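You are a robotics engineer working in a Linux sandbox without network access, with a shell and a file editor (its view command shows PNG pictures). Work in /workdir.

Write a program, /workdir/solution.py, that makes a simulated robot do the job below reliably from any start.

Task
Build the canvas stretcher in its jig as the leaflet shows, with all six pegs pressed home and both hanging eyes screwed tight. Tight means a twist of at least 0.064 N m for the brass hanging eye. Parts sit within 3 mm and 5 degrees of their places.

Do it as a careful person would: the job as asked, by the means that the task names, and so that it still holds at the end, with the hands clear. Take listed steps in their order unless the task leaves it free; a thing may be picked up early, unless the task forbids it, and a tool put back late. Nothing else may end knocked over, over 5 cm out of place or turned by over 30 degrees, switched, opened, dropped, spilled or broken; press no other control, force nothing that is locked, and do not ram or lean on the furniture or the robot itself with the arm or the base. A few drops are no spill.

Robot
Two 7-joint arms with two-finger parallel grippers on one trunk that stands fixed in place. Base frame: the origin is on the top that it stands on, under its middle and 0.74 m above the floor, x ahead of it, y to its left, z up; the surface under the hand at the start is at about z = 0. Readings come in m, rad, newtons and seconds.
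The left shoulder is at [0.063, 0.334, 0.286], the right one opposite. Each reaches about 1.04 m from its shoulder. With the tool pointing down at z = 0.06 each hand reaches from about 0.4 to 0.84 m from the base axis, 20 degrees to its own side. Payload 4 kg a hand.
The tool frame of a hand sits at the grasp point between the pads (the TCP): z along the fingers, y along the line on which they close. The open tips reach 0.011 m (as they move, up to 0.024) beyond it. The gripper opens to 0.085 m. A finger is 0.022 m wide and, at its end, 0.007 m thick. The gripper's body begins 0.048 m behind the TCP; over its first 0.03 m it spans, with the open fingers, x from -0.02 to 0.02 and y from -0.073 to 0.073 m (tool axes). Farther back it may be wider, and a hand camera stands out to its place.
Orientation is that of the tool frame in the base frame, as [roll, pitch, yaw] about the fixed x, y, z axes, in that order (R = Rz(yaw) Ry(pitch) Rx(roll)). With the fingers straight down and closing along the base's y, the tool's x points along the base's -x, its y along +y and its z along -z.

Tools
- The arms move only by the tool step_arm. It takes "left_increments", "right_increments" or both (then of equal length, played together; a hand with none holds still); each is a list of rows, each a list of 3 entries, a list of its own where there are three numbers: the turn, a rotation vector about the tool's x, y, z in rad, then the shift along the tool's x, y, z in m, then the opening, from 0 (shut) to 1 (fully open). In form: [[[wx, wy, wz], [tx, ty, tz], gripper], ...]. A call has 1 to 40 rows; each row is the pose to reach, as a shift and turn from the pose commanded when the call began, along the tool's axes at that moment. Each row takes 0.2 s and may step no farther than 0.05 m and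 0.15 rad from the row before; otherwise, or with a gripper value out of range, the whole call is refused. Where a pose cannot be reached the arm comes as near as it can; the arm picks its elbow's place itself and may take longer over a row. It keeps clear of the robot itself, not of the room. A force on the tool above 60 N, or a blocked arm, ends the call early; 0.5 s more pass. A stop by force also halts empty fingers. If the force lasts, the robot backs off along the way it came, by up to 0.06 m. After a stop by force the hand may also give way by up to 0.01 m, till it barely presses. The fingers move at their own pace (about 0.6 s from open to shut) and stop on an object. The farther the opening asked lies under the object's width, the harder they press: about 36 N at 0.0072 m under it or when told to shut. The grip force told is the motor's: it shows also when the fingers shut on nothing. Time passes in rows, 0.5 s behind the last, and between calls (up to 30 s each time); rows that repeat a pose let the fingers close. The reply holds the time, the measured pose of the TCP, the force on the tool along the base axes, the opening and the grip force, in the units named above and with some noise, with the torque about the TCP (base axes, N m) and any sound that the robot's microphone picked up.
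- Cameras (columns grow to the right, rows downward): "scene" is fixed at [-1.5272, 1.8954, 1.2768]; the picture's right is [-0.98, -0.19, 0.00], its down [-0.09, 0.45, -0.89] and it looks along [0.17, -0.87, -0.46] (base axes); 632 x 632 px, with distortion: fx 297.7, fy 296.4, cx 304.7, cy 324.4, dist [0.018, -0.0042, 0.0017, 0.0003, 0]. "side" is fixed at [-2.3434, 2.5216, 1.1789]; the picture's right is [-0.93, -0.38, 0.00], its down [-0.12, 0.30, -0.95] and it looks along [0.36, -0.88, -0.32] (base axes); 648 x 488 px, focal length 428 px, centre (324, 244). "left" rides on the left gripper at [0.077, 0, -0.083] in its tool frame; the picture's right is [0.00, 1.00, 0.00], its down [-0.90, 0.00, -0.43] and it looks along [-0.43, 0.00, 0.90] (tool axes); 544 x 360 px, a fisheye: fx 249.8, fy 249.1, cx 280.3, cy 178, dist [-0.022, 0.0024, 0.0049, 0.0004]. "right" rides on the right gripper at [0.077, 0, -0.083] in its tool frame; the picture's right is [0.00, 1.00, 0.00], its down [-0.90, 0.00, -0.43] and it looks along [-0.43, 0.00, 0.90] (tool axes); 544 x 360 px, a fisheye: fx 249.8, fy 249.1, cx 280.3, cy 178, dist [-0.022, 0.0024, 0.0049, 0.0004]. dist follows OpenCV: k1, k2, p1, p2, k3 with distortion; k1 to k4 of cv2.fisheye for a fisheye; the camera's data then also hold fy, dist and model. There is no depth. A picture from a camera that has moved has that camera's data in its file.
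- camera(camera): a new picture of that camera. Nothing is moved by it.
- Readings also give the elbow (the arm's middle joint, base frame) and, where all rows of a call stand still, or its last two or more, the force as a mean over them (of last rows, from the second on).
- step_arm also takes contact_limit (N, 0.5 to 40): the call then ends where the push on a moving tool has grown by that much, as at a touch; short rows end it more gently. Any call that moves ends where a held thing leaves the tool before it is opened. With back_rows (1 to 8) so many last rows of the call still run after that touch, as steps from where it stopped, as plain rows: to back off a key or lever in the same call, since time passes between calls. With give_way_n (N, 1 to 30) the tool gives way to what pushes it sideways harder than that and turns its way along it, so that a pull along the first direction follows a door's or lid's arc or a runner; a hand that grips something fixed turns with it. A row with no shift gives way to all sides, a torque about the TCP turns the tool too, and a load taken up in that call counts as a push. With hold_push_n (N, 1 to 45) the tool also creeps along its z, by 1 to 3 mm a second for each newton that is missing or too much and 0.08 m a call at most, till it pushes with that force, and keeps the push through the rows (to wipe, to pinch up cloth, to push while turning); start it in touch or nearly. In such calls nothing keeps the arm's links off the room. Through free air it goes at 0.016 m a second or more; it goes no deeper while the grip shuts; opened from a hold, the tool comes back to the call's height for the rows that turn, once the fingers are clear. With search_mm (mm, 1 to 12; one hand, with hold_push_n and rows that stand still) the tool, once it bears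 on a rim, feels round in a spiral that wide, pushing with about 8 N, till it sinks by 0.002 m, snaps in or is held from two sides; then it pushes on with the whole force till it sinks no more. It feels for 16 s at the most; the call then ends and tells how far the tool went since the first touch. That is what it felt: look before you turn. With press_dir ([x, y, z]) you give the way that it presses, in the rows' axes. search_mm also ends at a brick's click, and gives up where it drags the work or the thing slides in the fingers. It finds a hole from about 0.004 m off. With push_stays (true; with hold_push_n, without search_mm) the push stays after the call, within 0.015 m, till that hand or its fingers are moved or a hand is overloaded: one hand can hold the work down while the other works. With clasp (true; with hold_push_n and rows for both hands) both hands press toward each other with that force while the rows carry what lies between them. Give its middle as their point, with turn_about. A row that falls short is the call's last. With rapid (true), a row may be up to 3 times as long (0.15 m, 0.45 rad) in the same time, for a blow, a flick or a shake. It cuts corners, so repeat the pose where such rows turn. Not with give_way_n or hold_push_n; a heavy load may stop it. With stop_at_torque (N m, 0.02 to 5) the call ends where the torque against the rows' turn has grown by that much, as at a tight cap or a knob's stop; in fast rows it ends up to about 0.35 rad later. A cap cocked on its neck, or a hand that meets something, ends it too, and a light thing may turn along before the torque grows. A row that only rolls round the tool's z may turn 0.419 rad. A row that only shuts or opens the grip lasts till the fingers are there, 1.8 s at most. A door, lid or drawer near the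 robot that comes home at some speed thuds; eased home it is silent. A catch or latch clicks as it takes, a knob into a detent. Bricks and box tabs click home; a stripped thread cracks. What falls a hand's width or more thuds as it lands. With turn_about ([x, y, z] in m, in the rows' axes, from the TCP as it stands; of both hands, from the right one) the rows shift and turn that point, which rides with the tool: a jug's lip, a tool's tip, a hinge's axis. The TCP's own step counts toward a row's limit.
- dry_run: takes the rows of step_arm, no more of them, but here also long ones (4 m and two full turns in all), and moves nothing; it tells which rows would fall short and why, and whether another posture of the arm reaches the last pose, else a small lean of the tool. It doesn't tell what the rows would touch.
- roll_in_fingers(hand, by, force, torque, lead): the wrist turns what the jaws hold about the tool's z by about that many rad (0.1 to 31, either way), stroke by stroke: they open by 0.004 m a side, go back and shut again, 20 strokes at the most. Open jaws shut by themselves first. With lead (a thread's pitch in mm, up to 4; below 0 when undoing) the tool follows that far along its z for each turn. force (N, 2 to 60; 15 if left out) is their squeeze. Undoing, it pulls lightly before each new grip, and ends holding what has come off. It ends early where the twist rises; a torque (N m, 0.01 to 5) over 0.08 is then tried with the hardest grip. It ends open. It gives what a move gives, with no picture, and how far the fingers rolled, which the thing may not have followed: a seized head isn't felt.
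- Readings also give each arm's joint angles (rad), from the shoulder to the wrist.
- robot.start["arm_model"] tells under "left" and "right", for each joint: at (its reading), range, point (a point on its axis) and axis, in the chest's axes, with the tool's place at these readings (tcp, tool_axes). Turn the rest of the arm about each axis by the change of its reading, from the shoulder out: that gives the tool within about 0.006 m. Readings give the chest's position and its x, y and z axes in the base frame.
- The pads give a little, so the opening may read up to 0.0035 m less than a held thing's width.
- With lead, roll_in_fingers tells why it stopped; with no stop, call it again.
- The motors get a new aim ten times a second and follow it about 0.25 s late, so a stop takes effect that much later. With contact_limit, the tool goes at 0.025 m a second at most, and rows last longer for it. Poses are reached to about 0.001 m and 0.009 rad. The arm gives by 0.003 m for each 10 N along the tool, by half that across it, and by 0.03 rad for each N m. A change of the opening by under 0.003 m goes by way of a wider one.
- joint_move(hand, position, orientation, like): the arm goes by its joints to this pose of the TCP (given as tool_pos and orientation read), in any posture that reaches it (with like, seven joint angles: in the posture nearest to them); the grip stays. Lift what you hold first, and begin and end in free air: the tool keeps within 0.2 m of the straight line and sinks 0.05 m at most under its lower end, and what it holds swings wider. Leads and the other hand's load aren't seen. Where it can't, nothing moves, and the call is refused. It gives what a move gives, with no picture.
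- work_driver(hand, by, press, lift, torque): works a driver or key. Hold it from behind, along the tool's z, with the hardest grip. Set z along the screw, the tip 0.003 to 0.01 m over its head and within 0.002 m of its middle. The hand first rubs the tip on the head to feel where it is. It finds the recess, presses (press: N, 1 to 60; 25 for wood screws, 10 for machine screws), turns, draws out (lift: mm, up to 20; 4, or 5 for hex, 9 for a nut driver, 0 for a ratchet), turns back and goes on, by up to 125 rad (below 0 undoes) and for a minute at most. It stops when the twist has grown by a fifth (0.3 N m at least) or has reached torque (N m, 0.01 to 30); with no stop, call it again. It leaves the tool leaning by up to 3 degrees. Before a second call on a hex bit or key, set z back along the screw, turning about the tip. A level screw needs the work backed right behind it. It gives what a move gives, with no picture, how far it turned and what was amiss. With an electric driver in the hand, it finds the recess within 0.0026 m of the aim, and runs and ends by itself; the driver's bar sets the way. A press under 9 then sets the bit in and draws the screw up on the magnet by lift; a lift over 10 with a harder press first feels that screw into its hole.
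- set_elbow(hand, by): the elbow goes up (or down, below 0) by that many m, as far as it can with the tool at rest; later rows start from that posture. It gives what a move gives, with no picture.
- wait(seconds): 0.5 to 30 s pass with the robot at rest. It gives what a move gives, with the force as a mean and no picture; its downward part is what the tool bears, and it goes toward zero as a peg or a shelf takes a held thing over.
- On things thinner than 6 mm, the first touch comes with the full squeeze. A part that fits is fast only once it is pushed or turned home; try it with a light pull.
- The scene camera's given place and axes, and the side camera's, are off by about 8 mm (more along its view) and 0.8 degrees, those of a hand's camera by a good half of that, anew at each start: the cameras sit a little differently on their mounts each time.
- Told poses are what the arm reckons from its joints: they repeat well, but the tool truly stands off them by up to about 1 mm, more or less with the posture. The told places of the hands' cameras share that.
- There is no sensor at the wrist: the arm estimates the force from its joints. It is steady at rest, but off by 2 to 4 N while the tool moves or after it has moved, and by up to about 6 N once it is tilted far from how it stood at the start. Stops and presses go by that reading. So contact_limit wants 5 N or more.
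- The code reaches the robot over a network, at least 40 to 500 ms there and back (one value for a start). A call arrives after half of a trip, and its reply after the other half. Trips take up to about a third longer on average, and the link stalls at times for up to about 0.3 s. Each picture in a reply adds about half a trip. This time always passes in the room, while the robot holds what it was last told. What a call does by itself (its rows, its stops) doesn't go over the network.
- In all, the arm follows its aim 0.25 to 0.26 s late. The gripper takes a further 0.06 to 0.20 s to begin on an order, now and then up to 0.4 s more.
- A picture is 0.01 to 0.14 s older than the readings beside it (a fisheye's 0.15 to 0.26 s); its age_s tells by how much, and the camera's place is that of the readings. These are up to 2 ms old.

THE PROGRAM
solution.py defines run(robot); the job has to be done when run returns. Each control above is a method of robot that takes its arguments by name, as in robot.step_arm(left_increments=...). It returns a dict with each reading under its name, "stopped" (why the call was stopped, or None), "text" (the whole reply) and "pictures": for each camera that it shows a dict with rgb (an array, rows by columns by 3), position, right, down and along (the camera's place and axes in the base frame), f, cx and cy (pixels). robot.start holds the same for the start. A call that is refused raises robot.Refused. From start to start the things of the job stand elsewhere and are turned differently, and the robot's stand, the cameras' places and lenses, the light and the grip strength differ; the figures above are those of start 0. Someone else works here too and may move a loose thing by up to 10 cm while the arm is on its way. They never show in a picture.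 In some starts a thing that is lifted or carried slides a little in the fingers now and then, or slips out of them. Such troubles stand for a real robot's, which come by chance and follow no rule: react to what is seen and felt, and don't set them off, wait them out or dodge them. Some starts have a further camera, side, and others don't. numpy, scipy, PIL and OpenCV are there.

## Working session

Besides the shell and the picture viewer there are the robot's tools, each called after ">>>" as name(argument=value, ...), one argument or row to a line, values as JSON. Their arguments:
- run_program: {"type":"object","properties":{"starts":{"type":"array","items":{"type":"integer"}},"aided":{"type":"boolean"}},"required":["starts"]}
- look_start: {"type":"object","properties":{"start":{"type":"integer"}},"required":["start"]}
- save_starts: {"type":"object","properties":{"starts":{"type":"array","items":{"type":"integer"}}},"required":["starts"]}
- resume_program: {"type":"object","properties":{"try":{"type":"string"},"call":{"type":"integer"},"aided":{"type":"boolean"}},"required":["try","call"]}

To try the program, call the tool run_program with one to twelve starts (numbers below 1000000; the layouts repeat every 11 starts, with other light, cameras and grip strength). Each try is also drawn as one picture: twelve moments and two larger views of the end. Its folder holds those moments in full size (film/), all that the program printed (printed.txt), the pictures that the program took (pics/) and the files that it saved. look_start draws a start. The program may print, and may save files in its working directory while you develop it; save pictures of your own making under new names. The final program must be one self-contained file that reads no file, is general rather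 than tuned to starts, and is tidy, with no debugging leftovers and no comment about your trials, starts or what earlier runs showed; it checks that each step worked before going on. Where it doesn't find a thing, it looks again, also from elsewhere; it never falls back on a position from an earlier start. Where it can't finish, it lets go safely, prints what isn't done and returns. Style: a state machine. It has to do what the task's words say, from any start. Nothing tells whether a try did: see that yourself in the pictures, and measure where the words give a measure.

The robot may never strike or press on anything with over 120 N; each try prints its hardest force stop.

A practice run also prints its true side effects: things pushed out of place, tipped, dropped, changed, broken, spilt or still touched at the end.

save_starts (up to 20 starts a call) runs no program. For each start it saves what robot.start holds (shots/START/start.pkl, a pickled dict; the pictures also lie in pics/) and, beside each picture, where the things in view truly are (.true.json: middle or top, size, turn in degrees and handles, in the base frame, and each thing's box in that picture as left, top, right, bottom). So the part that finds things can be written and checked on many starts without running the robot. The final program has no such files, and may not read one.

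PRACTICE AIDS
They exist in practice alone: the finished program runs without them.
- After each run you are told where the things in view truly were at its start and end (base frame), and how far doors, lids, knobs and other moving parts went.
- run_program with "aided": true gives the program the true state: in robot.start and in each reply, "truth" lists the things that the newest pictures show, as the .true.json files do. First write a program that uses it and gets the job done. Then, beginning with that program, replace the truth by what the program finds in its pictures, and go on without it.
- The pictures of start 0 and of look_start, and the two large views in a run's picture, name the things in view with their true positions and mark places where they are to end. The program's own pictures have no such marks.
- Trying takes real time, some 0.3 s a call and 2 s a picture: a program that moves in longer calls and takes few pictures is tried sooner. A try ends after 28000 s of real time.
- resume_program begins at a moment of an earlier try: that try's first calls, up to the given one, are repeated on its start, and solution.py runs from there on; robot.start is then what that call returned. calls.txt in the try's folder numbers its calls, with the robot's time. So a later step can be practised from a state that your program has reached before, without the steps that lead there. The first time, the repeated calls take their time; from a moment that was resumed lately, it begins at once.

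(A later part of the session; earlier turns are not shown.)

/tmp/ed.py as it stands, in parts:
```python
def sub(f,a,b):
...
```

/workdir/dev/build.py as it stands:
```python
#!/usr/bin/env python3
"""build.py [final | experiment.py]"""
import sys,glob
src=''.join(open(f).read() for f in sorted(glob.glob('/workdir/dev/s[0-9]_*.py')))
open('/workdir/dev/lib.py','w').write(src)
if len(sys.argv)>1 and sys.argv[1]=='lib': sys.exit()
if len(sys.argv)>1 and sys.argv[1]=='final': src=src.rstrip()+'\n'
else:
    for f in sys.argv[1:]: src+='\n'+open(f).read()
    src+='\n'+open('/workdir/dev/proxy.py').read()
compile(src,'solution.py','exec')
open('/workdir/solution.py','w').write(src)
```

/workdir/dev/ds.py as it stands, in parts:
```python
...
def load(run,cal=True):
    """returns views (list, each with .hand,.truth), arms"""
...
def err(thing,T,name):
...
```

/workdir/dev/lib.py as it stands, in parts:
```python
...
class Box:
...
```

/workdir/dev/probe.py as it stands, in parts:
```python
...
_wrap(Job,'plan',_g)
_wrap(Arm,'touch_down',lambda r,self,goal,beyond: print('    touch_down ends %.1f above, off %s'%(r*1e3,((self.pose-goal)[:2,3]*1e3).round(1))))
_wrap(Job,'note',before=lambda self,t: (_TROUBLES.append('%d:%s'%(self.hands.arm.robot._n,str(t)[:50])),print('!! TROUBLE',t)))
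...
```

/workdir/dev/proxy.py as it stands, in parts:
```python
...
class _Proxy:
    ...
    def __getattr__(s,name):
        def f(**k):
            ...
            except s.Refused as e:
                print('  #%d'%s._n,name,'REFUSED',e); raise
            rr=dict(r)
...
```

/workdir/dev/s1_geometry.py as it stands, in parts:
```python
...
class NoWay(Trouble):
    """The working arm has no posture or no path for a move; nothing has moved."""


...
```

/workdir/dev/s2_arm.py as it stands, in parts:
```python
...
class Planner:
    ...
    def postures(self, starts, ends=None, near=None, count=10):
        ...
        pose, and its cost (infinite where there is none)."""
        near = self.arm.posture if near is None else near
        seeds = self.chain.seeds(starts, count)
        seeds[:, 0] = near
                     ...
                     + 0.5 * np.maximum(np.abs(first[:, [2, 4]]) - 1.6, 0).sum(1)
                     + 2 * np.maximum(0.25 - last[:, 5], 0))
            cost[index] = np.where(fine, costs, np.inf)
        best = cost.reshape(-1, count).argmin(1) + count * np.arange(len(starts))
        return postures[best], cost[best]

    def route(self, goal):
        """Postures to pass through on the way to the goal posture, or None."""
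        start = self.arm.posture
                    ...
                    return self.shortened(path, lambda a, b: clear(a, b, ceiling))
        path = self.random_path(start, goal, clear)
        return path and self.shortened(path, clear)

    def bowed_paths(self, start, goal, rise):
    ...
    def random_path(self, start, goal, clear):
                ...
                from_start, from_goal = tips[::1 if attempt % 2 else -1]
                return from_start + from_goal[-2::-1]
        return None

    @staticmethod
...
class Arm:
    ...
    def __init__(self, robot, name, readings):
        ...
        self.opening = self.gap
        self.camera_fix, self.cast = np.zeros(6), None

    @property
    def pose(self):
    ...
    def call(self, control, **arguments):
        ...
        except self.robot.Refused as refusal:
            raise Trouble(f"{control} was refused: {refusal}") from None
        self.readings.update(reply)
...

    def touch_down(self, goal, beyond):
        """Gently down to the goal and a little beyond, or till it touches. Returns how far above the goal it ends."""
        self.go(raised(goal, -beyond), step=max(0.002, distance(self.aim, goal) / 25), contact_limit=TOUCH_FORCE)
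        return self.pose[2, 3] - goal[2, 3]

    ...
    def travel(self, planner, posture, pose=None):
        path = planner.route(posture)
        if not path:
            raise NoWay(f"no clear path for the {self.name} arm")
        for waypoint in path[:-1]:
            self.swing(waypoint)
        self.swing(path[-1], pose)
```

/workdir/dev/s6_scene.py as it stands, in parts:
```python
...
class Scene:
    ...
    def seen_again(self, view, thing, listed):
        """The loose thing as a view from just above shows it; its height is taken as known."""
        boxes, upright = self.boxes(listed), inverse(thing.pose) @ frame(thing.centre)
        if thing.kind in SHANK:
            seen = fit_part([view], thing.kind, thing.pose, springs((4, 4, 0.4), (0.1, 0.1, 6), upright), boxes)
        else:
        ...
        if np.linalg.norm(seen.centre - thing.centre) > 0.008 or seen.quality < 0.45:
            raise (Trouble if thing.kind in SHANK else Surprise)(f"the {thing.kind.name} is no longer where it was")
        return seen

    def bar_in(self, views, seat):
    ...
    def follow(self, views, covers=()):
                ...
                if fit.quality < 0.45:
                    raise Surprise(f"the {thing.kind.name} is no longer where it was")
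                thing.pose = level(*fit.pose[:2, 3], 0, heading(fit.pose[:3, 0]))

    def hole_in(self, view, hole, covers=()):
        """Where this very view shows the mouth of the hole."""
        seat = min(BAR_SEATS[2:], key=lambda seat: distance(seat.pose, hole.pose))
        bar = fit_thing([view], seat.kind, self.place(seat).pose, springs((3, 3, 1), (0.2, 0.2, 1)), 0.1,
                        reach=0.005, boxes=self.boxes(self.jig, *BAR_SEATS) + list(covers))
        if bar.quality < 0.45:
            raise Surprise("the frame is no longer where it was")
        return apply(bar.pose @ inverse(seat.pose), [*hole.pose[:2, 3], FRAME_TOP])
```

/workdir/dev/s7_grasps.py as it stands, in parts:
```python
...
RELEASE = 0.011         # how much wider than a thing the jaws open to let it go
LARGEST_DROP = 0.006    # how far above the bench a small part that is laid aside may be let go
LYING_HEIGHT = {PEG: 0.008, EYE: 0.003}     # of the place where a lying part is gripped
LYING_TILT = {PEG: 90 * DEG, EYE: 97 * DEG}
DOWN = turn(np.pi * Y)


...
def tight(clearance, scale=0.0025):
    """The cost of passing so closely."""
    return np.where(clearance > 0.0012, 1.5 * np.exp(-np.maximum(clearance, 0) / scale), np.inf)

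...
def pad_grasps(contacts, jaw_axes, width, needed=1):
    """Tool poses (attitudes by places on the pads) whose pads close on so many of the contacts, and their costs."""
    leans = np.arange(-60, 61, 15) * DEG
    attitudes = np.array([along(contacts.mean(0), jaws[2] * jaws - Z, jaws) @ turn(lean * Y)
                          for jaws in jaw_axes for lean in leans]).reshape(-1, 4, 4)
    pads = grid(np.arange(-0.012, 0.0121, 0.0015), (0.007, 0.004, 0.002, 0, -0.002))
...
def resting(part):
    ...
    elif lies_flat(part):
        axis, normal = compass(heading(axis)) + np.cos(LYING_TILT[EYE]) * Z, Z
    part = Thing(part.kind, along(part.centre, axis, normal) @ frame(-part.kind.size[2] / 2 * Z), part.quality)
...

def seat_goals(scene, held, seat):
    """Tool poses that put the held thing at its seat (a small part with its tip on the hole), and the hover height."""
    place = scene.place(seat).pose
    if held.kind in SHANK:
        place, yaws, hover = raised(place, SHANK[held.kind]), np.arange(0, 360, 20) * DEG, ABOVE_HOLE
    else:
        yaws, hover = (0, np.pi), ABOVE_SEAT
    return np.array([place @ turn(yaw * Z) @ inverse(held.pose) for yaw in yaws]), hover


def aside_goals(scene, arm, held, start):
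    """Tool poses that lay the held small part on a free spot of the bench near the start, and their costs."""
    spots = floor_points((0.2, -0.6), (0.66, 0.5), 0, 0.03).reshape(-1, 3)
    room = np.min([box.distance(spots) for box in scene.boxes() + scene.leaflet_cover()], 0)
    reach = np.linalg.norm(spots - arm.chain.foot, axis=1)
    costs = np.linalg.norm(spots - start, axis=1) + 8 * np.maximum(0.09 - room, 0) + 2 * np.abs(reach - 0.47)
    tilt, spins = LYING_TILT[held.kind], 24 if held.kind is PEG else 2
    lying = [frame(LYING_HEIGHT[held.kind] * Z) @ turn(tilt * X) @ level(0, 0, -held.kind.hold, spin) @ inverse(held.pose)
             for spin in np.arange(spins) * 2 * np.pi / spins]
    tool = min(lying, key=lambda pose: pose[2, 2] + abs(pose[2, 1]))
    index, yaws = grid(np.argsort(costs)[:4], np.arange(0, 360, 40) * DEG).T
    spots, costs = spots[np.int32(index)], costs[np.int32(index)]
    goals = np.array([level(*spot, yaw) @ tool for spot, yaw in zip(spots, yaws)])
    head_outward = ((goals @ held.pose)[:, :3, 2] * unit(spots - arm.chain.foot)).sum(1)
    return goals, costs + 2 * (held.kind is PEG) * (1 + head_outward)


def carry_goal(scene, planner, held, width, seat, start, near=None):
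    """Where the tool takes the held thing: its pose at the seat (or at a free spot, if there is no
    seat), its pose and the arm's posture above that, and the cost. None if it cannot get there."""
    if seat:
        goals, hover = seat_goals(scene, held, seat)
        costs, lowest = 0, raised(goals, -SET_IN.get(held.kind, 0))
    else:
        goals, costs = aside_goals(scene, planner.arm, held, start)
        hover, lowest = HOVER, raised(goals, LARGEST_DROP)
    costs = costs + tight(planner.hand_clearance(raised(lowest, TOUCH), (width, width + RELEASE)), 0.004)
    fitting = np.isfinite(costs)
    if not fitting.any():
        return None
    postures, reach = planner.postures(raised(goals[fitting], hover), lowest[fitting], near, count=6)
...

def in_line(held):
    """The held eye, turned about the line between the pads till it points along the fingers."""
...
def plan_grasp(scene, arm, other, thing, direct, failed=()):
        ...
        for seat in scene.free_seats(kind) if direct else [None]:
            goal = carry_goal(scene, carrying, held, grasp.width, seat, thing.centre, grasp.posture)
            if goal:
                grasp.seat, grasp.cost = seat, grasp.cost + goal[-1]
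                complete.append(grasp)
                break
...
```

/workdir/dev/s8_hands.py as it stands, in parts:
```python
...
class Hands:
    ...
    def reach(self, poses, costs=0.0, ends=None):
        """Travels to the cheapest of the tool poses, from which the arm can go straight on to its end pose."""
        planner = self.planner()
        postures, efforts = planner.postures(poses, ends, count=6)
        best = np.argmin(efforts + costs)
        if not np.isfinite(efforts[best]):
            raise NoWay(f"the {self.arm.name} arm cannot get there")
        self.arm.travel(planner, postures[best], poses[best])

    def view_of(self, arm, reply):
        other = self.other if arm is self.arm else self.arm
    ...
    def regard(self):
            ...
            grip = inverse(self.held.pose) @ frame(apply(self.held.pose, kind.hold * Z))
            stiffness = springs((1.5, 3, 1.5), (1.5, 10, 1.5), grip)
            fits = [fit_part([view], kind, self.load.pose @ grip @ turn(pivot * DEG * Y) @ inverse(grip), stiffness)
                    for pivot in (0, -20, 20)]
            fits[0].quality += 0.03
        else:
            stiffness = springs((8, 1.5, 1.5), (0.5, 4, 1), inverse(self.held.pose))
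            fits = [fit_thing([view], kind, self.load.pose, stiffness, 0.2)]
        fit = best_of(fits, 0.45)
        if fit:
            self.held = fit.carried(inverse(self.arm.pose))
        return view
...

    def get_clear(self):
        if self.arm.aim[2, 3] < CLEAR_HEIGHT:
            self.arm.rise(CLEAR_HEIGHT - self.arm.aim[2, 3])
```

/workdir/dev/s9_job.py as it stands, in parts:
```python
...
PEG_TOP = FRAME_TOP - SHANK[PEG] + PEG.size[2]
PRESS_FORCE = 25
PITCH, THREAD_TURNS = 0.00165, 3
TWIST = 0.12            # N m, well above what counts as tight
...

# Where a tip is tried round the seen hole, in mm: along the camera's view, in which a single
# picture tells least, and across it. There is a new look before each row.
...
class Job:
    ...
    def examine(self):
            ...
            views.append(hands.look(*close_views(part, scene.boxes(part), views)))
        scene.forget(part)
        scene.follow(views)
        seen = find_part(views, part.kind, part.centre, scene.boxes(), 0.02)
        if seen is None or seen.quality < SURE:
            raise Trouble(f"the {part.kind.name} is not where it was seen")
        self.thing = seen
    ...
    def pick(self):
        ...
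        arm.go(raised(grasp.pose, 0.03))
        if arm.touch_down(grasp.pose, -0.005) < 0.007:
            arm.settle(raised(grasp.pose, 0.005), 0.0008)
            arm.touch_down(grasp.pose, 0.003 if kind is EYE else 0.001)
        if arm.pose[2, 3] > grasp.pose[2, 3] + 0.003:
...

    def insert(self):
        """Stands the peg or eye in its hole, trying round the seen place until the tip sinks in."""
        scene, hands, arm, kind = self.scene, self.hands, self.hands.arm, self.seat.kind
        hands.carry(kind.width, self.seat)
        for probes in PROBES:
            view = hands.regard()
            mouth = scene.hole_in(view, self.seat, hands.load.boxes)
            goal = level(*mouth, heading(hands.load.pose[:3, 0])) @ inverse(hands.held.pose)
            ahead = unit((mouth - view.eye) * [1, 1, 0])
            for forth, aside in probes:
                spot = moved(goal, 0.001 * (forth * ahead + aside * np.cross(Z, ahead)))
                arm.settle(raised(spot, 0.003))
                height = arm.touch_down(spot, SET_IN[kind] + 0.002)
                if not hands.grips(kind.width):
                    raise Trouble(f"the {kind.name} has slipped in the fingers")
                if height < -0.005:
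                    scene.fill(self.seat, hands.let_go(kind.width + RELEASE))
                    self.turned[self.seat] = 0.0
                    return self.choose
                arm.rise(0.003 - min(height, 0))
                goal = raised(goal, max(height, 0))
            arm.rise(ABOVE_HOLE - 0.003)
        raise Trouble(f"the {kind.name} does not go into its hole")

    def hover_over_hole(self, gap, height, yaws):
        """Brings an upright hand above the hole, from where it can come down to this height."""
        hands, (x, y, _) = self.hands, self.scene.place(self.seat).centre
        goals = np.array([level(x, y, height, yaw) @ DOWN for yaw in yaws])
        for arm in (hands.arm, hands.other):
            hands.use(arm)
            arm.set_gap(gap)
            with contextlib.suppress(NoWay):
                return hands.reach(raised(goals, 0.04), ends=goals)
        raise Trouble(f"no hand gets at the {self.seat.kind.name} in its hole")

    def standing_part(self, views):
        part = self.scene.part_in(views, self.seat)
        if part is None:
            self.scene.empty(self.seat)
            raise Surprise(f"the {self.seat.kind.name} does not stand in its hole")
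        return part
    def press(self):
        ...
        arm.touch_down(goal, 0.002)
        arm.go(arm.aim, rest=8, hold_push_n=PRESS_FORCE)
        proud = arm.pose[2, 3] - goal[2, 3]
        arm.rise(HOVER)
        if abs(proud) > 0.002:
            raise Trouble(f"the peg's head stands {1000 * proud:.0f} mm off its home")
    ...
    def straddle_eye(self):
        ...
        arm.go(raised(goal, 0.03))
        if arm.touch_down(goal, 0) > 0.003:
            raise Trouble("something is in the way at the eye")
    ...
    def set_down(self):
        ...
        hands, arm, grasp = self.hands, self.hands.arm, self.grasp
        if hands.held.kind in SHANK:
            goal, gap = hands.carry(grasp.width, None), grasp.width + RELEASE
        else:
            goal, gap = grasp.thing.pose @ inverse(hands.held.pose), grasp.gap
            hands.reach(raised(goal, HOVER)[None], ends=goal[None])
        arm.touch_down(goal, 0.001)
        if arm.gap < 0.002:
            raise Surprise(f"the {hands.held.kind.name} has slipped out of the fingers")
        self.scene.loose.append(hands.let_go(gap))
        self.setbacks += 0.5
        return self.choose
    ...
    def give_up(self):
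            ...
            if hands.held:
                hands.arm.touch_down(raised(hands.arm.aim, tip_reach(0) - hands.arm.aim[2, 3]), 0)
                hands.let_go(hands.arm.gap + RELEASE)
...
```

```bash
cd /workdir; cat > /tmp/a.py <<'E'
from ds import *
run='018_start14'
sc=state_scene(run,458); A=arms_at(run,465); V,_=calibrated(run)
part=[t for t in sc.loose if t.centre[0]<0.3][0]
seen=find_part([V[85],V[86]],EYE,part.centre,sc.boxes(part),0.02); sc.forget(part); sc.loose.append(seen)
th,floor=resting(seen)
boxes=sc.boxes(seen)
pl=Planner(A['right'],A['left'],boxes+[floor],0.036)
poses,costs=lengthwise_grasps(th); u=np.isfinite(costs); w=EYE.size[2]
room=pl.hand_clearance(raised(poses[u],TOUCH),(w,w+0.007))
P=poses[u]
for i in np.argsort(-room)[:14]:
    print(round(room[i]*1e3,1),P[i][:3,2].round(2),P[i][:3,1].round(2),(P[i][:3,3]*1e3).round(1),pl.postures(raised(P[i:i+1],HOVER),P[i:i+1],count=20)[1])
v=np.flatnonzero(P[:,2,2]<-0.99)
for i in v[np.argsort(-room[v])[:5]]:
    tips=apply(raised(P[i],TOUCH),finger_points(w))
    print('vert',round(room[i]*1e3,1),P[i][:3,1].round(2),(P[i][:3,3]*1e3).round(1),tips[:,2].min(),[ (round(b.distance(tips).min()*1e3,1)) for b in sc.board.boxes+[floor]],pl.postures(raised(P[i:i+1],HOVER),P[i:i+1],count=20)[1])
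E
dev/py /tmp/a.py
```

```text
3.0 [ 0.  0. -1.] [0.03 1.   0.  ] [ 208.6 -477.8   24.4] [inf]
3.0 [ 0.  0. -1.] [-0.03 -1.    0.  ] [ 208.6 -477.8   24.4] [inf]
2.2 [ 0.  0. -1.] [-0.03 -1.    0.  ] [ 208.6 -477.8   22.4] [inf]
2.2 [ 0.  0. -1.] [0.03 1.   0.  ] [ 208.6 -477.8   22.4] [inf]
2.2 [ 0.85  0.15 -0.5 ] [ 0.18 -0.98  0.  ] [ 202.  -480.5   20.8] [inf]
2.1 [ 0.85  0.15 -0.5 ] [ 0.18 -0.98  0.  ] [ 202.7 -480.3   22.1] [inf]
1.5 [ 0.  0. -1.] [0.03 1.   0.  ] [ 210.1 -477.9   24.4] [inf]
1.5 [ 0.  0. -1.] [0.03 1.   0.  ] [ 210.1 -477.9   22.4] [inf]
1.5 [ 0.  0. -1.] [-0.03 -1.    0.  ] [ 210.1 -477.9   22.4] [inf]
1.5 [ 0.  0. -1.] [-0.03 -1.    0.  ] [ 210.1 -477.9   24.4] [inf]
1.2 [ 0.85  0.15 -0.5 ] [ 0.18 -0.98  0.  ] [ 203.7 -480.2   19.8] [inf]
1.1 [-0.25 -0.05 -0.97] [-0.18  0.98  0.  ] [ 212.1 -478.6   26.1] [0.99106549]
1.1 [-0.25 -0.05 -0.97] [ 0.18 -0.98  0.  ] [ 212.1 -478.6   26.1] [1.31750143]
1.0 [-0.26  0.01 -0.97] [0.03 1.   0.  ] [ 213.5 -478.    23.4] [0.86005459]
vert 3.0 [-0.03 -1.    0.  ] [ 208.6 -477.8   24.4] 0.004187063446826001 [np.float64(13.0), np.float64(3.1), np.float64(4.2)] [inf]
vert 3.0 [0.03 1.   0.  ] [ 208.6 -477.8   24.4] 0.004187063446826001 [np.float64(13.0), np.float64(3.1), np.float64(4.2)] [inf]
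vert 2.2 [0.03 1.   0.  ] [ 208.6 -477.8   22.4] 0.0021870634468280047 [np.float64(12.9), np.float64(3.1), np.float64(2.2)] [inf]
vert 2.2 [-0.03 -1.    0.  ] [ 208.6 -477.8   22.4] 0.0021870634468280047 [np.float64(12.9), np.float64(3.1), np.float64(2.2)] [inf]
vert 1.5 [0.03 1.   0.  ] [ 210.1 -477.9   22.4] 0.0021870634468280047 [np.float64(11.4), np.float64(1.6), np.float64(2.2)] [inf]
```

```bash
cd /workdir; cat dev/ed.py; cp -r dev /tmp/dev_bak_0045; dev/py - <<'E'
from ed import sub
# ---- arm
sub('s2_arm.py','''                     + 2 * np.maximum(0.25 - last[:, 5], 0))
''','''                     + 2 * np.maximum(0.25 - last[:, 5], 0)
                     + sum(4 * np.exp(-np.abs(first - posture).max(1) / 0.3) for posture in self.arm.shunned))
''')
sub('s2_arm.py','''        self.camera_fix, self.cast = np.zeros(6), None
''','''        self.camera_fix, self.cast = np.zeros(6), None
        self.shunned = []       # postures to which there was no way
''')
sub('s2_arm.py','''raise Trouble(f"{control} was refused: {refusal}") from None''','''raise NoWay(f"{control} was refused: {refusal}") from None''')
sub('s2_arm.py','''    def touch_down(self, goal, beyond):
        """Gently down to the goal and a little beyond, or till it touches. Returns how far above the goal it ends."""
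        self.go(raised(goal, -beyond), step=max(0.002, distance(self.aim, goal) / 25), contact_limit=TOUCH_FORCE)
''','''    def touch_down(self, goal, beyond=0.0, force=TOUCH_FORCE):
        """Gently down to the goal or beyond, or till it touches. Returns how far above the goal it ends."""
        self.go(raised(goal, -beyond), step=max(0.002, distance(self.aim, goal) / 25), contact_limit=force)
''')
sub('s2_arm.py','''        path = planner.route(posture)
        if not path:
            raise NoWay(f"no clear path for the {self.name} arm")
        for waypoint in path[:-1]:
            self.swing(waypoint)
        self.swing(path[-1], pose)
''','''        try:
            *waypoints, last = planner.route(posture)
            for waypoint in waypoints:
                self.swing(waypoint)
            self.swing(last, pose)
        except NoWay:
            self.shunned.append(posture)
            raise
''')
sub('s2_arm.py','''        """Postures to pass through on the way to the goal posture, or None."""''','''        """Postures to pass through on the way to the goal posture."""''')
sub('s2_arm.py','''        path = self.random_path(start, goal, clear)
        return path and self.shortened(path, clear)
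''','''        return self.shortened(self.random_path(start, goal, clear), clear)
''')
sub('s2_arm.py','''                return from_start + from_goal[-2::-1]
        return None
''','''                return from_start + from_goal[-2::-1]
        raise NoWay(f"no clear path for the {self.arm.name} arm")
''')
sub('s1_geometry.py','''"""The working arm has no posture or no path for a move; nothing has moved."""''','''"""The working arm has no posture or no path for a move; it stands in free air."""''')
# ---- scene
sub('s6_scene.py','''        """The loose thing as a view from just above shows it; its height is taken as known."""''','''        """The loose thing as a view from just above shows it, or as it was known if that view is poor."""''')
sub('s6_scene.py','springs((4, 4, 0.4), (0.1, 0.1, 6), upright)','springs((2.5, 2.5, 0.4), (0.1, 0.1, 6), upright)')
sub('s6_scene.py','''            raise (Trouble if thing.kind in SHANK else Surprise)(f"the {thing.kind.name} is no longer where it was")
        return seen
''','''            raise Surprise(f"the {thing.kind.name} is no longer where it was")
        return seen if seen.quality > 0.72 else thing
''')
sub('s6_scene.py','''        """Where this very view shows the mouth of the hole."""
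        seat = min(BAR_SEATS[2:], key=lambda seat: distance(seat.pose, hole.pose))
        bar = fit_thing([view], seat.kind, self.place(seat).pose, springs((3, 3, 1), (0.2, 0.2, 1)), 0.1,
                        reach=0.005, boxes=self.boxes(self.jig, *BAR_SEATS) + list(covers))
        if bar.quality < 0.45:
            raise Surprise("the frame is no longer where it was")
        return apply(bar.pose @ inverse(seat.pose), [*hole.pose[:2, 3], FRAME_TOP])
''','''        """Where this very view shows the mouth of the hole; if it shows too little of the bar, the jig tells."""
        seat = min(BAR_SEATS[2:], key=lambda seat: distance(seat.pose, hole.pose))
        bar = fit_thing([view], seat.kind, self.place(seat).pose, springs((3, 3, 1), (0.2, 0.2, 1)), 0.12,
                        reach=0.005, boxes=self.boxes(self.jig, *BAR_SEATS) + list(covers))
        jig_pose = bar.pose @ inverse(seat.pose) if bar.quality > 0.5 else self.jig.pose
        return apply(jig_pose, [*hole.pose[:2, 3], FRAME_TOP])
''')
# ---- grasps
sub('s7_grasps.py','''    return np.where(clearance > 0.0012, 1.5 * np.exp(-np.maximum(clearance, 0) / scale), np.inf)''',
'''    return np.where(clearance > 0.0004, 1.5 * np.exp(-np.maximum(clearance, 0) / scale) + 3 * (clearance < 0.0012), np.inf)''')
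sub('s7_grasps.py','''    leans = np.arange(-60, 61, 15) * DEG
    attitudes = np.array([along(contacts.mean(0), jaws[2] * jaws - Z, jaws) @ turn(lean * Y)
                          for jaws in jaw_axes for lean in leans]).reshape(-1, 4, 4)''','''    attitudes = np.array([along(contacts.mean(0), jaws[2] * jaws - Z, jaws) @ turn(lean * Y)
                          for jaws in jaw_axes for lean in LEANS]).reshape(-1, 4, 4)''')
sub('s7_grasps.py','''LARGEST_DROP = 0.006    # how far above the bench a small part that is laid aside may be let go
LYING_HEIGHT = {PEG: 0.008, EYE: 0.003}     # of the place where a lying part is gripped
LYING_TILT = {PEG: 90 * DEG, EYE: 97 * DEG}
''','''LYING_HEIGHT = {PEG: 0.008, EYE: 0.003}     # of the place where a lying part is gripped
LYING_TILT = 97 * DEG                       # of an eye, which rests on its ring and its collar
LEANS = np.arange(-60, 61, 10) * DEG        # of the tool, about the line on which its jaws close
''')
sub('s7_grasps.py','np.cos(LYING_TILT[EYE])','np.cos(LYING_TILT)')
s=open('/workdir/dev/s7_grasps.py').read()
a=s.index('def seat_goals'); b=s.index('def in_line')
s=s[:a]+'''def seat_goals(scene, held, seat):
    """Tool poses that put the held thing at its seat (a small part with its tip on the hole), and
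    their costs: the camera should have the frame in view."""
    place = scene.place(seat).pose
    if held.kind not in SHANK:
        return np.array([place @ turn(yaw * Z) @ inverse(held.pose) for yaw in (0, np.pi)]), np.zeros(2)
    goals = np.array([place @ level(0, 0, SHANK[held.kind], yaw) @ inverse(held.pose) for yaw in np.arange(0, 360, 20) * DEG])
    inward = unit((scene.jig.pose - place)[:2, 3])
    return goals, 0.4 * (held.kind is PEG) * (1 - unit(goals[:, :2, 0]) @ inward)


def release_poses(held, width):
    """Tool poses that bring the held small part down on the origin till it or a finger touches,
    and their costs: how far it has yet to fall."""
    tools, falls = [], []
    for lean in LEANS:
        tool = turn(lean * Y) @ DOWN
        part = held.carried(tool)
        under = (part.balls @ [0, 0, 1, -1]).min()
        lowest = min(under, apply(tool, finger_points(width))[:, 2].min())
        stands = held.kind is PEG and part.pose[2, 2] > np.cos(6 * DEG)
        tools.append(moved(tool, -np.r_[part.centre[:2], lowest]))
        falls.append(under - lowest if stands else part.centre[2] - lowest - LYING_HEIGHT[held.kind])
    return np.array(tools), 300 * np.array(falls) + 0.5 * np.abs(LEANS)


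def aside_goals(scene, arm, held, width, start):
    """Tool poses that lay the held small part on a free spot of the bench near the start, and their costs."""
    spots = floor_points((0.2, -0.6), (0.66, 0.5), 0, 0.03).reshape(-1, 3)
    room = np.min([box.distance(spots) for box in scene.boxes() + scene.leaflet_cover()], 0)
    reach = np.linalg.norm(spots - arm.chain.foot, axis=1)
    ways = np.linalg.norm(spots - start, axis=1) + 8 * np.maximum(0.09 - room, 0) + 2 * np.abs(reach - 0.47)
    tools, falls = release_poses(held, width)
    leans = {*np.argsort(falls)[:2], np.abs(LEANS).argmin()}
    spot, lean, yaws = np.int32(grid(np.argsort(ways)[:4], leans, range(0, 360, 45))).T
    goals = np.array([level(*at, yaw * DEG) for at, yaw in zip(spots[spot], yaws)]) @ tools[lean]
    head_outward = ((goals @ held.pose)[:, :3, 2] * unit(spots[spot] - arm.chain.foot)).sum(1)
    return goals, ways[spot] + falls[lean] + 2 * (held.kind is PEG) * (1 + head_outward)


def carry_goals(scene, planner, held, width, seat, start):
    """Where the tool may take the held thing, at its seat or else at a free spot: the poses above
    it, their costs, and the lowest poses there."""
    if seat:
        goals, costs = seat_goals(scene, held, seat)
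        hover, lowest = ABOVE_HOLE if held.kind in SHANK else ABOVE_SEAT, raised(goals, -SET_IN.get(held.kind, 0))
    else:
        goals, costs = aside_goals(scene, planner.arm, held, width, start)
        hover, lowest = HOVER, goals
    costs = costs + tight(planner.hand_clearance(raised(lowest, TOUCH), (width, width + RELEASE)), 0.004)
    fitting = np.isfinite(costs)
    return raised(goals[fitting], hover), costs[fitting], lowest[fitting]


'''+s[b:]
s=s.replace('''            goal = carry_goal(scene, carrying, held, grasp.width, seat, thing.centre, grasp.posture)
            if goal:
                grasp.seat, grasp.cost = seat, grasp.cost + goal[-1]
''','''            hovers, costs, ends = carry_goals(scene, carrying, held, grasp.width, seat, thing.centre)
            cost = np.min(costs + carrying.postures(hovers, ends, grasp.posture, count=6)[1], initial=np.inf)
            if np.isfinite(cost):
                grasp.seat, grasp.cost = seat, grasp.cost + cost
''')
open('/workdir/dev/s7_grasps.py','w').write(s)
sub('s2_arm.py','''        near = self.arm.posture if near is None else near
''','''        if not len(starts):
            return np.zeros((0, 7)), np.zeros(0)
        near = self.arm.posture if near is None else near
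''')
# ---- hands
sub('s8_hands.py','''        """Travels to the cheapest of the tool poses, from which the arm can go straight on to its end pose."""
        planner = self.planner()
        postures, efforts = planner.postures(poses, ends, count=6)
        best = np.argmin(efforts + costs)
        if not np.isfinite(efforts[best]):
            raise NoWay(f"the {self.arm.name} arm cannot get there")
        self.arm.travel(planner, postures[best], poses[best])
''','''        """Travels to the cheapest of the tool poses from which the arm can go straight on to its end
        pose. Returns its index."""
        planner = self.planner()
        for _ in range(3):
            postures, efforts = planner.postures(poses, ends, count=6)
            if not np.isfinite(efforts).any():
                break
            best = np.argmin(efforts + costs)
            with contextlib.suppress(NoWay):
                self.arm.travel(planner, postures[best], poses[best])
                return best
        raise NoWay(f"the {self.arm.name} arm cannot get there")
''')
sub('s8_hands.py','''        planner = self.planner()
        way = carry_goal(self.scene, planner, self.held, width, seat, self.arm.pose[:3, 3])
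        if way is None:
            raise Trouble(f"the {self.held.kind.name} cannot be set down as it is held")
        goal, hover, posture, _ = way
        self.arm.travel(planner, posture, hover)
        return goal
''','''        hovers, costs, ends = carry_goals(self.scene, self.planner(), self.held, width, seat, self.arm.pose[:3, 3])
        return ends[self.reach(hovers, costs, ends)]
''')
sub('s8_hands.py','''            stiffness = springs((1.5, 3, 1.5), (1.5, 10, 1.5), grip)
''','''            skew = 12 if kind is EYE else 1.5
            stiffness = springs((2.5, 2.5, 2.5), (skew, 10, skew), grip)
''')
sub('s8_hands.py','''        if self.arm.aim[2, 3] < CLEAR_HEIGHT:
            self.arm.rise(CLEAR_HEIGHT - self.arm.aim[2, 3])
''','''        height = self.arm.aim[2, 3]
        if height < 2 * CLEAR_HEIGHT:
            self.arm.rise(max(CLEAR_HEIGHT - height, 0.02))
''')
sub('s8_hands.py','''    def get_clear(self):''','''    def straight_down(self):
        """The tool's pose as it is, but with the finger tips at the bench."""
        return raised(self.arm.aim, tip_reach(0) - self.arm.aim[2, 3])

    def get_clear(self):''')
# ---- job
s=open('/workdir/dev/s9_job.py').read()
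a=s.index('    def insert(self)'); b=s.index('    def hover_over_hole')
s=s[:a]+'''    def insert(self):
        """Stands the peg or eye in its hole, trying round the seen place until the tip sinks in."""
        scene, hands, arm, kind = self.scene, self.hands, self.hands.arm, self.seat.kind
        hands.carry(kind.width, self.seat)
        for probes in PROBES:
            goal, ahead = self.aim_at_hole()
            for forth, aside in probes:
                spot = moved(goal, 0.001 * (forth * ahead + aside * np.cross(Z, ahead)))
                arm.settle(raised(spot, 0.003))
                depth = -arm.touch_down(spot, SET_IN[kind] + 0.001)
                if 0.001 < depth < 0.006:
                    depth = -arm.touch_down(spot, SET_IN[kind] + 0.001, WEDGE_FORCE)
                if not hands.grips(kind.width):
                    raise Trouble(f"the {kind.name} has slipped in the fingers")
                if depth > 0.004:
                    scene.fill(self.seat, hands.let_go(kind.width + RELEASE))
                    self.turned[self.seat] = 0.0
                    return self.choose
                arm.rise(0.003 + max(depth, 0))
                goal = raised(goal, max(-depth, 0))
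            arm.rise(ABOVE_HOLE - 0.003)
        raise Trouble(f"the {kind.name} does not go into its hole")

    def aim_at_hole(self):
        """The tool pose that puts the tip on the hole, and the level direction of the view. A picture
        shows on which lines of sight tip and hole lie; a touch beside the hole tells where on them."""
        scene, hands, arm = self.scene, self.hands, self.hands.arm
        view = hands.regard()
        scene.follow([view], hands.load.boxes)
        mouth, sight = scene.hole_in(view, self.seat, hands.load.boxes), unit(hands.load.pose[:3, 3] - view.eye)
        goal = level(*mouth, heading(hands.load.pose[:3, 0])) @ inverse(hands.held.pose)
        beside = moved(goal, np.copysign(0.012, -self.seat.pose[0, 3]) * scene.jig.pose[:3, 0])
        arm.go(raised(beside, 0.008))
        early = arm.touch_down(beside, 0.008)
        arm.rise(0.004)
        if early < -0.006:
            raise Surprise(f"the {self.seat.kind.name} does not meet the frame")
        farther = -early * sight[2] / (sight[2] ** 2 + 0.1)
        return moved(goal, early * Z - farther * sight * [1, 1, 0]), unit(sight * [1, 1, 0])

'''+s[b:]
open('/workdir/dev/s9_job.py','w').write(s)
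sub('s9_job.py','PRESS_FORCE = 25\n','WEDGE_FORCE = 15        # N, for a tip that has found its hole but rubs on the rim\nPRESS_FORCE = 28\n')
sub('s9_job.py','''        arm.go(arm.aim, rest=8, hold_push_n=PRESS_FORCE)
        proud = arm.pose[2, 3] - goal[2, 3]
''','''        for harder in ({}, dict(hold_push_n=PRESS_FORCE + 12), dict(search_mm=4)):
            arm.go(arm.aim, rest=8, **dict(hold_push_n=PRESS_FORCE) | harder)
            proud = arm.pose[2, 3] - goal[2, 3]
            if proud < (0.0015 if harder or "snap" in arm.readings["text"] else 0):
                break
''')
sub('s9_job.py','''        if abs(proud) > 0.002:''','''        if not -0.004 < proud < 0.0015:''')
sub('s9_job.py','''        scene.forget(part)
        scene.follow(views)
''','''        expected = part in scene.loose
        scene.forget(part)
        scene.follow(views)
''')
sub('s9_job.py','''            raise Trouble(f"the {part.kind.name} is not where it was seen")''','''            raise (Surprise if expected else Trouble)(f"the {part.kind.name} is not where it was seen")''')
sub('s9_job.py','''        if hands.held.kind in SHANK:
            goal, gap = hands.carry(grasp.width, None), grasp.width + RELEASE
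        else:
            goal, gap = grasp.thing.pose @ inverse(hands.held.pose), grasp.gap
            hands.reach(raised(goal, HOVER)[None], ends=goal[None])
        arm.touch_down(goal, 0.001)
''','''        try:
            if hands.held.kind in SHANK:
                goal = hands.carry(grasp.width, None)
            else:
                goal = grasp.thing.pose @ inverse(hands.held.pose)
                hands.reach(raised(goal, HOVER)[None], ends=goal[None])
        except NoWay:
            goal, self.outdated = hands.straight_down(), True
        arm.touch_down(goal, 0.002)
''')
sub('s9_job.py','''        self.scene.loose.append(hands.let_go(gap))''','''        self.scene.loose.append(hands.let_go(min(grasp.gap, grasp.width + RELEASE)))''')
sub('s9_job.py','''hands.arm.touch_down(raised(hands.arm.aim, tip_reach(0) - hands.arm.aim[2, 3]), 0)''','''hands.arm.touch_down(hands.straight_down())''')
sub('s9_job.py','''        if arm.touch_down(grasp.pose, -0.005) < 0.007:
            arm.settle(raised(grasp.pose, 0.005), 0.0008)
''','''        if arm.touch_down(just_above := raised(grasp.pose, 0.005)) < 0.002:
            arm.settle(just_above, 0.0008)
''')
sub('s9_job.py','if arm.touch_down(goal, 0) > 0.003:','if arm.touch_down(goal) > 0.003:')
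sub('probe.py','lambda r,self,goal,beyond:','lambda r,self,goal,*a:')
sub('proxy.py',"print('  #%d'%s._n,name,'REFUSED',e); raise","print('  #%d'%s._n,name,'REFUSED',e,str(k)[:400]); raise")
E
dev/py - <<'E'
from ds import *
L=pickle.load(open('/workdir/runs/018_start19/log.pkl','rb'))
print(L[264][2].keys()); print(L[264][2]['text'])
E
```

```text
def sub(f,a,b):
    f='/workdir/dev/'+f; s=open(f).read(); assert s.count(a)==1,(f,a,s.count(a)); open(f,'w').write(s.replace(a,b))
dict_keys(['stopped', 'text', 'time_s', 'left_tool_pos', 'left_orientation', 'left_ft_force', 'left_mean force', 'left_moment', 'left_finger_gap', 'left_grip_force', 'left_joint angles', 'left_elbow', 'right_tool_pos', 'right_orientation', 'right_ft_force', 'right_mean force', 'right_moment', 'right_finger_gap', 'right_grip_force', 'right_joint angles', 'right_elbow', "right joints allow a turn about the tool's z of", 'chest position', 'chest axes', 'heard', 'truth', 'pictures'])
time_s: 438.5
left_tool_pos: [0.25, 0.5503, 0.2001]
left_orientation: [3.138, 0.002, -0.527]
left_ft_force: [3.3, -0.5, 1.6]
left_mean force: [3.0, -0.57, 1.63]
left_moment: [0.04, 0.44, -0.06]
left_finger_gap: 0.0352
left_grip_force: 0.1
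left_joint angles: [1.075, -0.503, 1.555, 2.161, 0.581, 1.073, 0.698]
left_elbow: [-0.0241, 0.5091, 0.6571]
right_tool_pos: [0.2028, -0.0573, 0.0744]
right_orientation: [3.138, 0.0, -1.573]
right_ft_force: [-3.6, -2.1, 24.3]
right_mean force: [-2.7, -1.8, 19.7]
right_moment: [-0.47, 0.0, 0.11]
right_finger_gap: 0.0
right_grip_force: 21.0
right_joint angles: [1.487, 0.463, 0.534, 2.288, -0.497, 0.504, -2.129]
right_elbow: [0.082, -0.141, 0.6611]
right joints allow a turn about the tool's z of: [1.396, -6.283]
chest position: [-0.0001, -0.0001, 0.2857]
chest axes: [[1.0, 0.0, 0.0002], [0.0, 1.0, 0.0], [-0.0002, 0.0, 1.0]]
heard: snap
```

```bash
cd /workdir; dev/py - <<'E'
from ed import sub
sub('s9_job.py','''        for harder in ({}, dict(hold_push_n=PRESS_FORCE + 12), dict(search_mm=4)):
            arm.go(arm.aim, rest=8, **dict(hold_push_n=PRESS_FORCE) | harder)
            proud = arm.pose[2, 3] - goal[2, 3]
            if proud < (0.0015 if harder or "snap" in arm.readings["text"] else 0):
                break
''','''        for push in PUSHES:
            arm.go(arm.aim, rest=8, **push)
            proud = arm.pose[2, 3] - goal[2, 3]
            if proud < (0.0015 if "snap" in arm.readings["text"] else 0):
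                break
''')
sub('s9_job.py','PRESS_FORCE = 28\n','')
sub('s9_job.py','''# Where a tip is tried''','''# A peg is pushed, if need be harder, and then round about, which slides a frame off a fence that it rides on.
PUSHES = [dict(hold_push_n=25), dict(hold_push_n=40), dict(hold_push_n=25, search_mm=4)]

# Where a tip is tried''')
E
cat > /tmp/a.py <<'E'
from ds import *
run='018_start14'
sc=state_scene(run,458); A=arms_at(run,465); V,_=calibrated(run)
part=[t for t in sc.loose if t.centre[0]<0.3][0]
seen=find_part([V[85],V[86]],EYE,part.centre,sc.boxes(part),0.02); sc.forget(part); sc.loose.append(seen)
for d in (True,False):
    t=time.time(); g=plan_grasp(sc,A['right'],A['left'],seen,d); print(d,time.time()-t,g and (g.cost,g.pose.round(3),g.gap,g.width))
tools,f=release_poses(g.held,g.width); print(f.round(1))
for kind in (PEG,EYE):
    for lean in (0,30,-45):
        held=Thing(kind,frame((0,0,tip_reach(kind.width)-0.005))@turn((180+lean)*DEG*Y)@frame(-kind.hold*Z))
        tools,f=release_poses(held,kind.width); t=time.time()
        pl=Planner(A['right'],A['left'],sc.boxes(),kind.width,load_of(held))
        h,c,e=carry_goals(sc,pl,held,kind.width,None,np.array([0.35,0.07,0.1])); k=pl.postures(h,e,count=6)[1]+c; b=k.argmin()
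        print(kind.name,lean,f.round(1),len(h),np.isfinite(k).sum(),k[b].round(1),e[b][:3,3].round(3),'lean',np.degrees(angle(e[b][:3,2],-Z)).round(),'tilt',np.degrees(angle(held.carried(e[b]).pose[:3,2],Z)).round(),round(time.time()-t,1))
# in-hand
v=V[91]; held=Thing(EYE,along((0.006,0,tip_reach(0.022)-0.004),-Z,X)@frame(-EYE.hold*Z))
for i in (91,92,93):
    v=V[i]; grip=inverse(held.pose)@frame(apply(held.pose,EYE.hold*Z)); load_=held.carried(v.tool)
    T=[t for t in v.truth if 'eye' in t['name'] and 'yaw' in t]
    for pv in (0,-20,20):
        f=fit_part([v],EYE,load_.pose@grip@turn(pv*DEG*Y)@inverse(grip),springs((2.5,2.5,2.5),(12,10,12),grip))
        print(i,err(f,T,'eye'),(f.pose[:3,3]*1e3).round(1),f.pose[:3,2].round(2))
E
dev/py /tmp/a.py
```

```text
True 0.25631046295166016 None
False 2.2339391708374023 (np.float64(5.508171193020581), array([[-0.984,  0.033, -0.174,  0.212],
       [ 0.032,  0.999,  0.006, -0.478],
       [ 0.174,  0.   , -0.985,  0.023],
       [ 0.   ,  0.   ,  0.   ,  1.   ]]), np.float64(0.05), np.float64(0.038))
[5.  4.7 4.1 3.4 2.6 1.7 0.8 1.  1.3 1.4 1.5 1.6 1.8]
peg 0 [1.1 1.4 1.7 1.9 2.  2.  0.  2.  2.  1.9 1.7 1.4 1.1] 32 32 3.7 [0.29  0.21  0.041] lean 0.0 tilt 0.0 0.1
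peg 30 [2.2 2.3 2.3 0.3 2.1 1.9 1.7 1.5 1.2 0.8 0.4 1.1 1.7] 89 56 3.5 [0.2   0.19  0.025] lean 40.0 tilt 70.0 0.1
peg -45 [2.4 1.7 1.  0.2 0.5 0.9 1.2 1.6 1.9 2.2 0.3 0.4 2.4] 89 55 3.6 [0.29  0.193 0.026] lean 30.0 tilt 75.0 0.1
eye 0 [2.7 3.4 3.9 4.4 4.7 4.8 4.8 4.8 4.7 4.4 3.9 3.4 2.7] 50 28 5.2 [0.223 0.21  0.024] lean 60.0 tilt 60.0 0.1
eye 30 [4.6 4.9 5.1 5.1 4.9 4.6 4.1 3.7 3.1 2.5 1.9 2.6 3.2] 89 55 4.4 [0.272 0.198 0.031] lean 30.0 tilt 60.0 0.1
eye -45 [3.9 3.2 2.5 2.  2.  2.7 3.3 4.  4.5 4.9 5.1 5.2 5.1] 92 64 4.2 [0.304 0.21  0.03 ] lean 20.0 tilt 65.0 0.1
91 eye q0.90 d[ 1.8 -0.3  1.6] yaw-1.2 tilt12.0/13 [358.5  74.5  58. ] [-0.2   0.06  0.98]
91 eye q0.81 d[ 1.2 -0.9  1.9] yaw-2.2 tilt11.9/13 [357.1  72.5  58.3] [-0.15  0.14  0.98]
91 eye q0.64 d[1.  0.4 1.6] yaw-4.7 tilt2.7/13 [354.9  76.2  57.6] [-0.05  0.01  1.  ]
92 eye q0.85 d[ 0.8 -0.3  0.9] yaw-0.3 tilt6.9/11 [354.9  76.5  58. ] [-0.11 -0.05  0.99]
92 eye q0.77 d[ 0.5 -0.8  1.3] yaw-0.2 tilt4.9/11 [354.1  74.9  58.4] [-0.08  0.02  1.  ]
92 eye q0.44 d[0.7 0.6 1.3] yaw-9.7 tilt11.1/11 [352.1  80.1  58.6] [ 0.03 -0.19  0.98]
93 eye q0.84 d[ 1.3 -0.5  1.6] yaw-0.6 tilt7.2/11 [354.3  78.8  57.7] [-0.11 -0.07  0.99]
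93 eye q0.77 d[ 0.9 -1.1  1.9] yaw-0.4 tilt3.6/11 [353.   76.8  58. ] [-0.06  0.01  1.  ]
93 eye q0.52 d[1.3 0.2 1.7] yaw-8.0 tilt11.4/11 [352.2  82.   58. ] [ 0.01 -0.2   0.98]
```

```bash
cd /workdir; cat > /tmp/a.py <<'E'
from ds import *
run='018_start14'
V,_=calibrated(run)
held=Thing(EYE,along((0.006,0,tip_reach(0.022)-0.004),-Z,X)@frame(-EYE.hold*Z))
ims=[];ms=[]
for i in (91,92,93):
    v=V[i]; grip=inverse(held.pose)@frame(apply(held.pose,EYE.hold*Z)); load_=held.carried(v.tool)
    T=[t for t in v.truth if 'eye' in t['name'] and 'yaw' in t]
    f=fit_part([v],EYE,load_.pose,springs((2.5,2.5,2.5),(12,10,12),grip))
    for k in range(3):
        h=f.carried(inverse(v.tool)); print(i,err(f,T,'eye'),(h.pose[:3,3]*1e3).round(1),h.pose[:3,2].round(2),(apply(h.pose,EYE.hold*Z)*1e3).round(1))
        g=f; f=fit_part([v],EYE,f.pose,springs((2.5,2.5,2.5),(12,10,12),grip))
    S=6; sl=(slice(190*S,245*S),slice(250*S,325*S))
    ims.append(draw(v,[g],S)[sl]); ms.append(cv2.resize(v.maps['brass'],None,fx=S,fy=S,interpolation=cv2.INTER_NEAREST)[sl])
tile(ims+ms,3)
E
dev/py /tmp/a.py
```

```text
91 eye q0.90 d[ 1.8 -0.3  1.6] yaw-1.2 tilt12.0/13 [ 3.8  4.8 47.1] [ 0.13 -0.17 -0.98] [ 7.2  0.3 20.7]
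91 eye q0.91 d[ 1.9 -0.6  1.1] yaw-0.6 tilt12.8/13 [ 3.5  5.3 47.6] [ 0.12 -0.19 -0.97] [ 6.8  0.2 21.3]
91 eye q0.91 d[ 2.  -0.9  0.6] yaw-0.5 tilt12.9/13 [ 3.2  5.3 48.1] [ 0.12 -0.19 -0.97] [ 6.5  0.2 21.8]
92 eye q0.85 d[ 0.8 -0.3  0.9] yaw-0.3 tilt6.9/11 [ 3.6  3.9 47.3] [ 0.13 -0.14 -0.98] [ 7.2  0.2 20.8]
92 eye q0.89 d[ 1.2 -0.4  0.4] yaw-0.1 tilt10.6/11 [ 3.6  5.5 47.6] [ 0.12 -0.2  -0.97] [ 6.9  0.2 21.3]
92 eye q0.89 d[ 1.3 -0.6 -0.2] yaw-0.1 tilt10.9/11 [ 3.3  5.7 48.1] [ 0.12 -0.2  -0.97] [ 6.5  0.1 21.9]
93 eye q0.84 d[ 1.3 -0.5  1.6] yaw-0.6 tilt7.2/11 [ 3.7  4.4 47.3] [ 0.13 -0.15 -0.98] [ 7.2  0.3 20.8]
93 eye q0.87 d[ 1.6 -0.6  1. ] yaw-0.3 tilt10.0/11 [ 3.6  5.6 47.7] [ 0.12 -0.2  -0.97] [ 6.9  0.2 21.4]
93 eye q0.87 d[ 1.7 -0.9  0.4] yaw-0.2 tilt10.4/11 [ 3.3  5.6 48.2] [ 0.12 -0.2  -0.97] [ 6.5  0.1 22. ]
```

View /tmp/m.png

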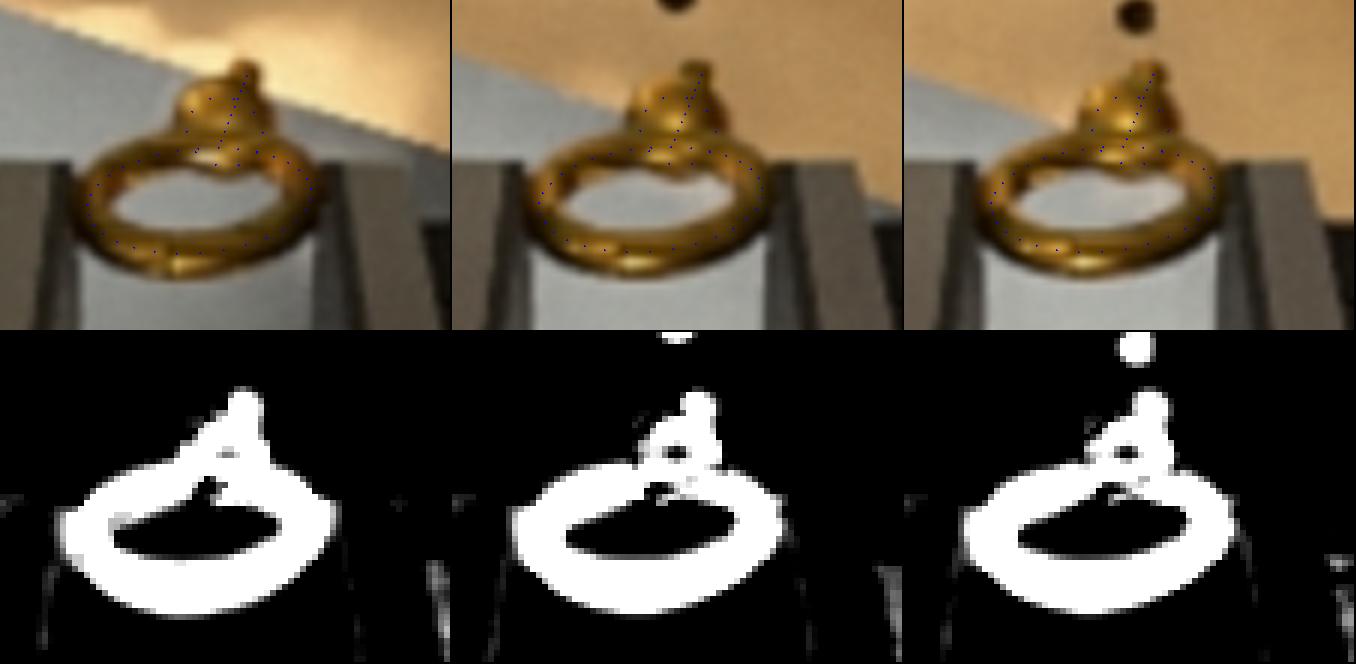

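```bash
cd /workdir; dev/py - <<'E'
from ed import sub
sub('s8_hands.py','''            fits = [fit_part([view], kind, self.load.pose @ grip @ turn(pivot * DEG * Y) @ inverse(grip), stiffness)
                    for pivot in (0, -20, 20)]
            fits[0].quality += 0.03
        else:
            stiffness = springs((8, 1.5, 1.5), (0.5, 4, 1), inverse(self.held.pose))
            fits = [fit_thing([view], kind, self.load.pose, stiffness, 0.2)]
        fit = best_of(fits, 0.45)
        if fit:
''','''            fits = [fit_part([view], kind, self.load.pose @ grip @ turn(pivot * DEG * Y) @ inverse(grip), stiffness)
                    for pivot in (0, -20, 20)]
            fits[0].quality += 0.03
            fit = fit_part([view], kind, best_of(fits, -1).pose, stiffness)
        else:
            fit = fit_thing([view], kind, self.load.pose, springs((8, 1.5, 1.5), (0.5, 4, 1), inverse(self.held.pose)), 0.2)
        if fit.quality > 0.45:
''')
E
cat > /tmp/r.py <<'E'
RESUME=('018_start19',265)
def experiment(job):
    st=job.choose()
    try: st()
    except Trouble as t: print('trouble',t)
    job.hands.snap(); print([(t['name'],t['centre'],t.get('tilt')) for t in _T if 'bar' in t['name'] or 'brace' in t['name']])
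E
python3 dev/build.py dev/probe.py /tmp/r.py
```

```text
(no output)
```

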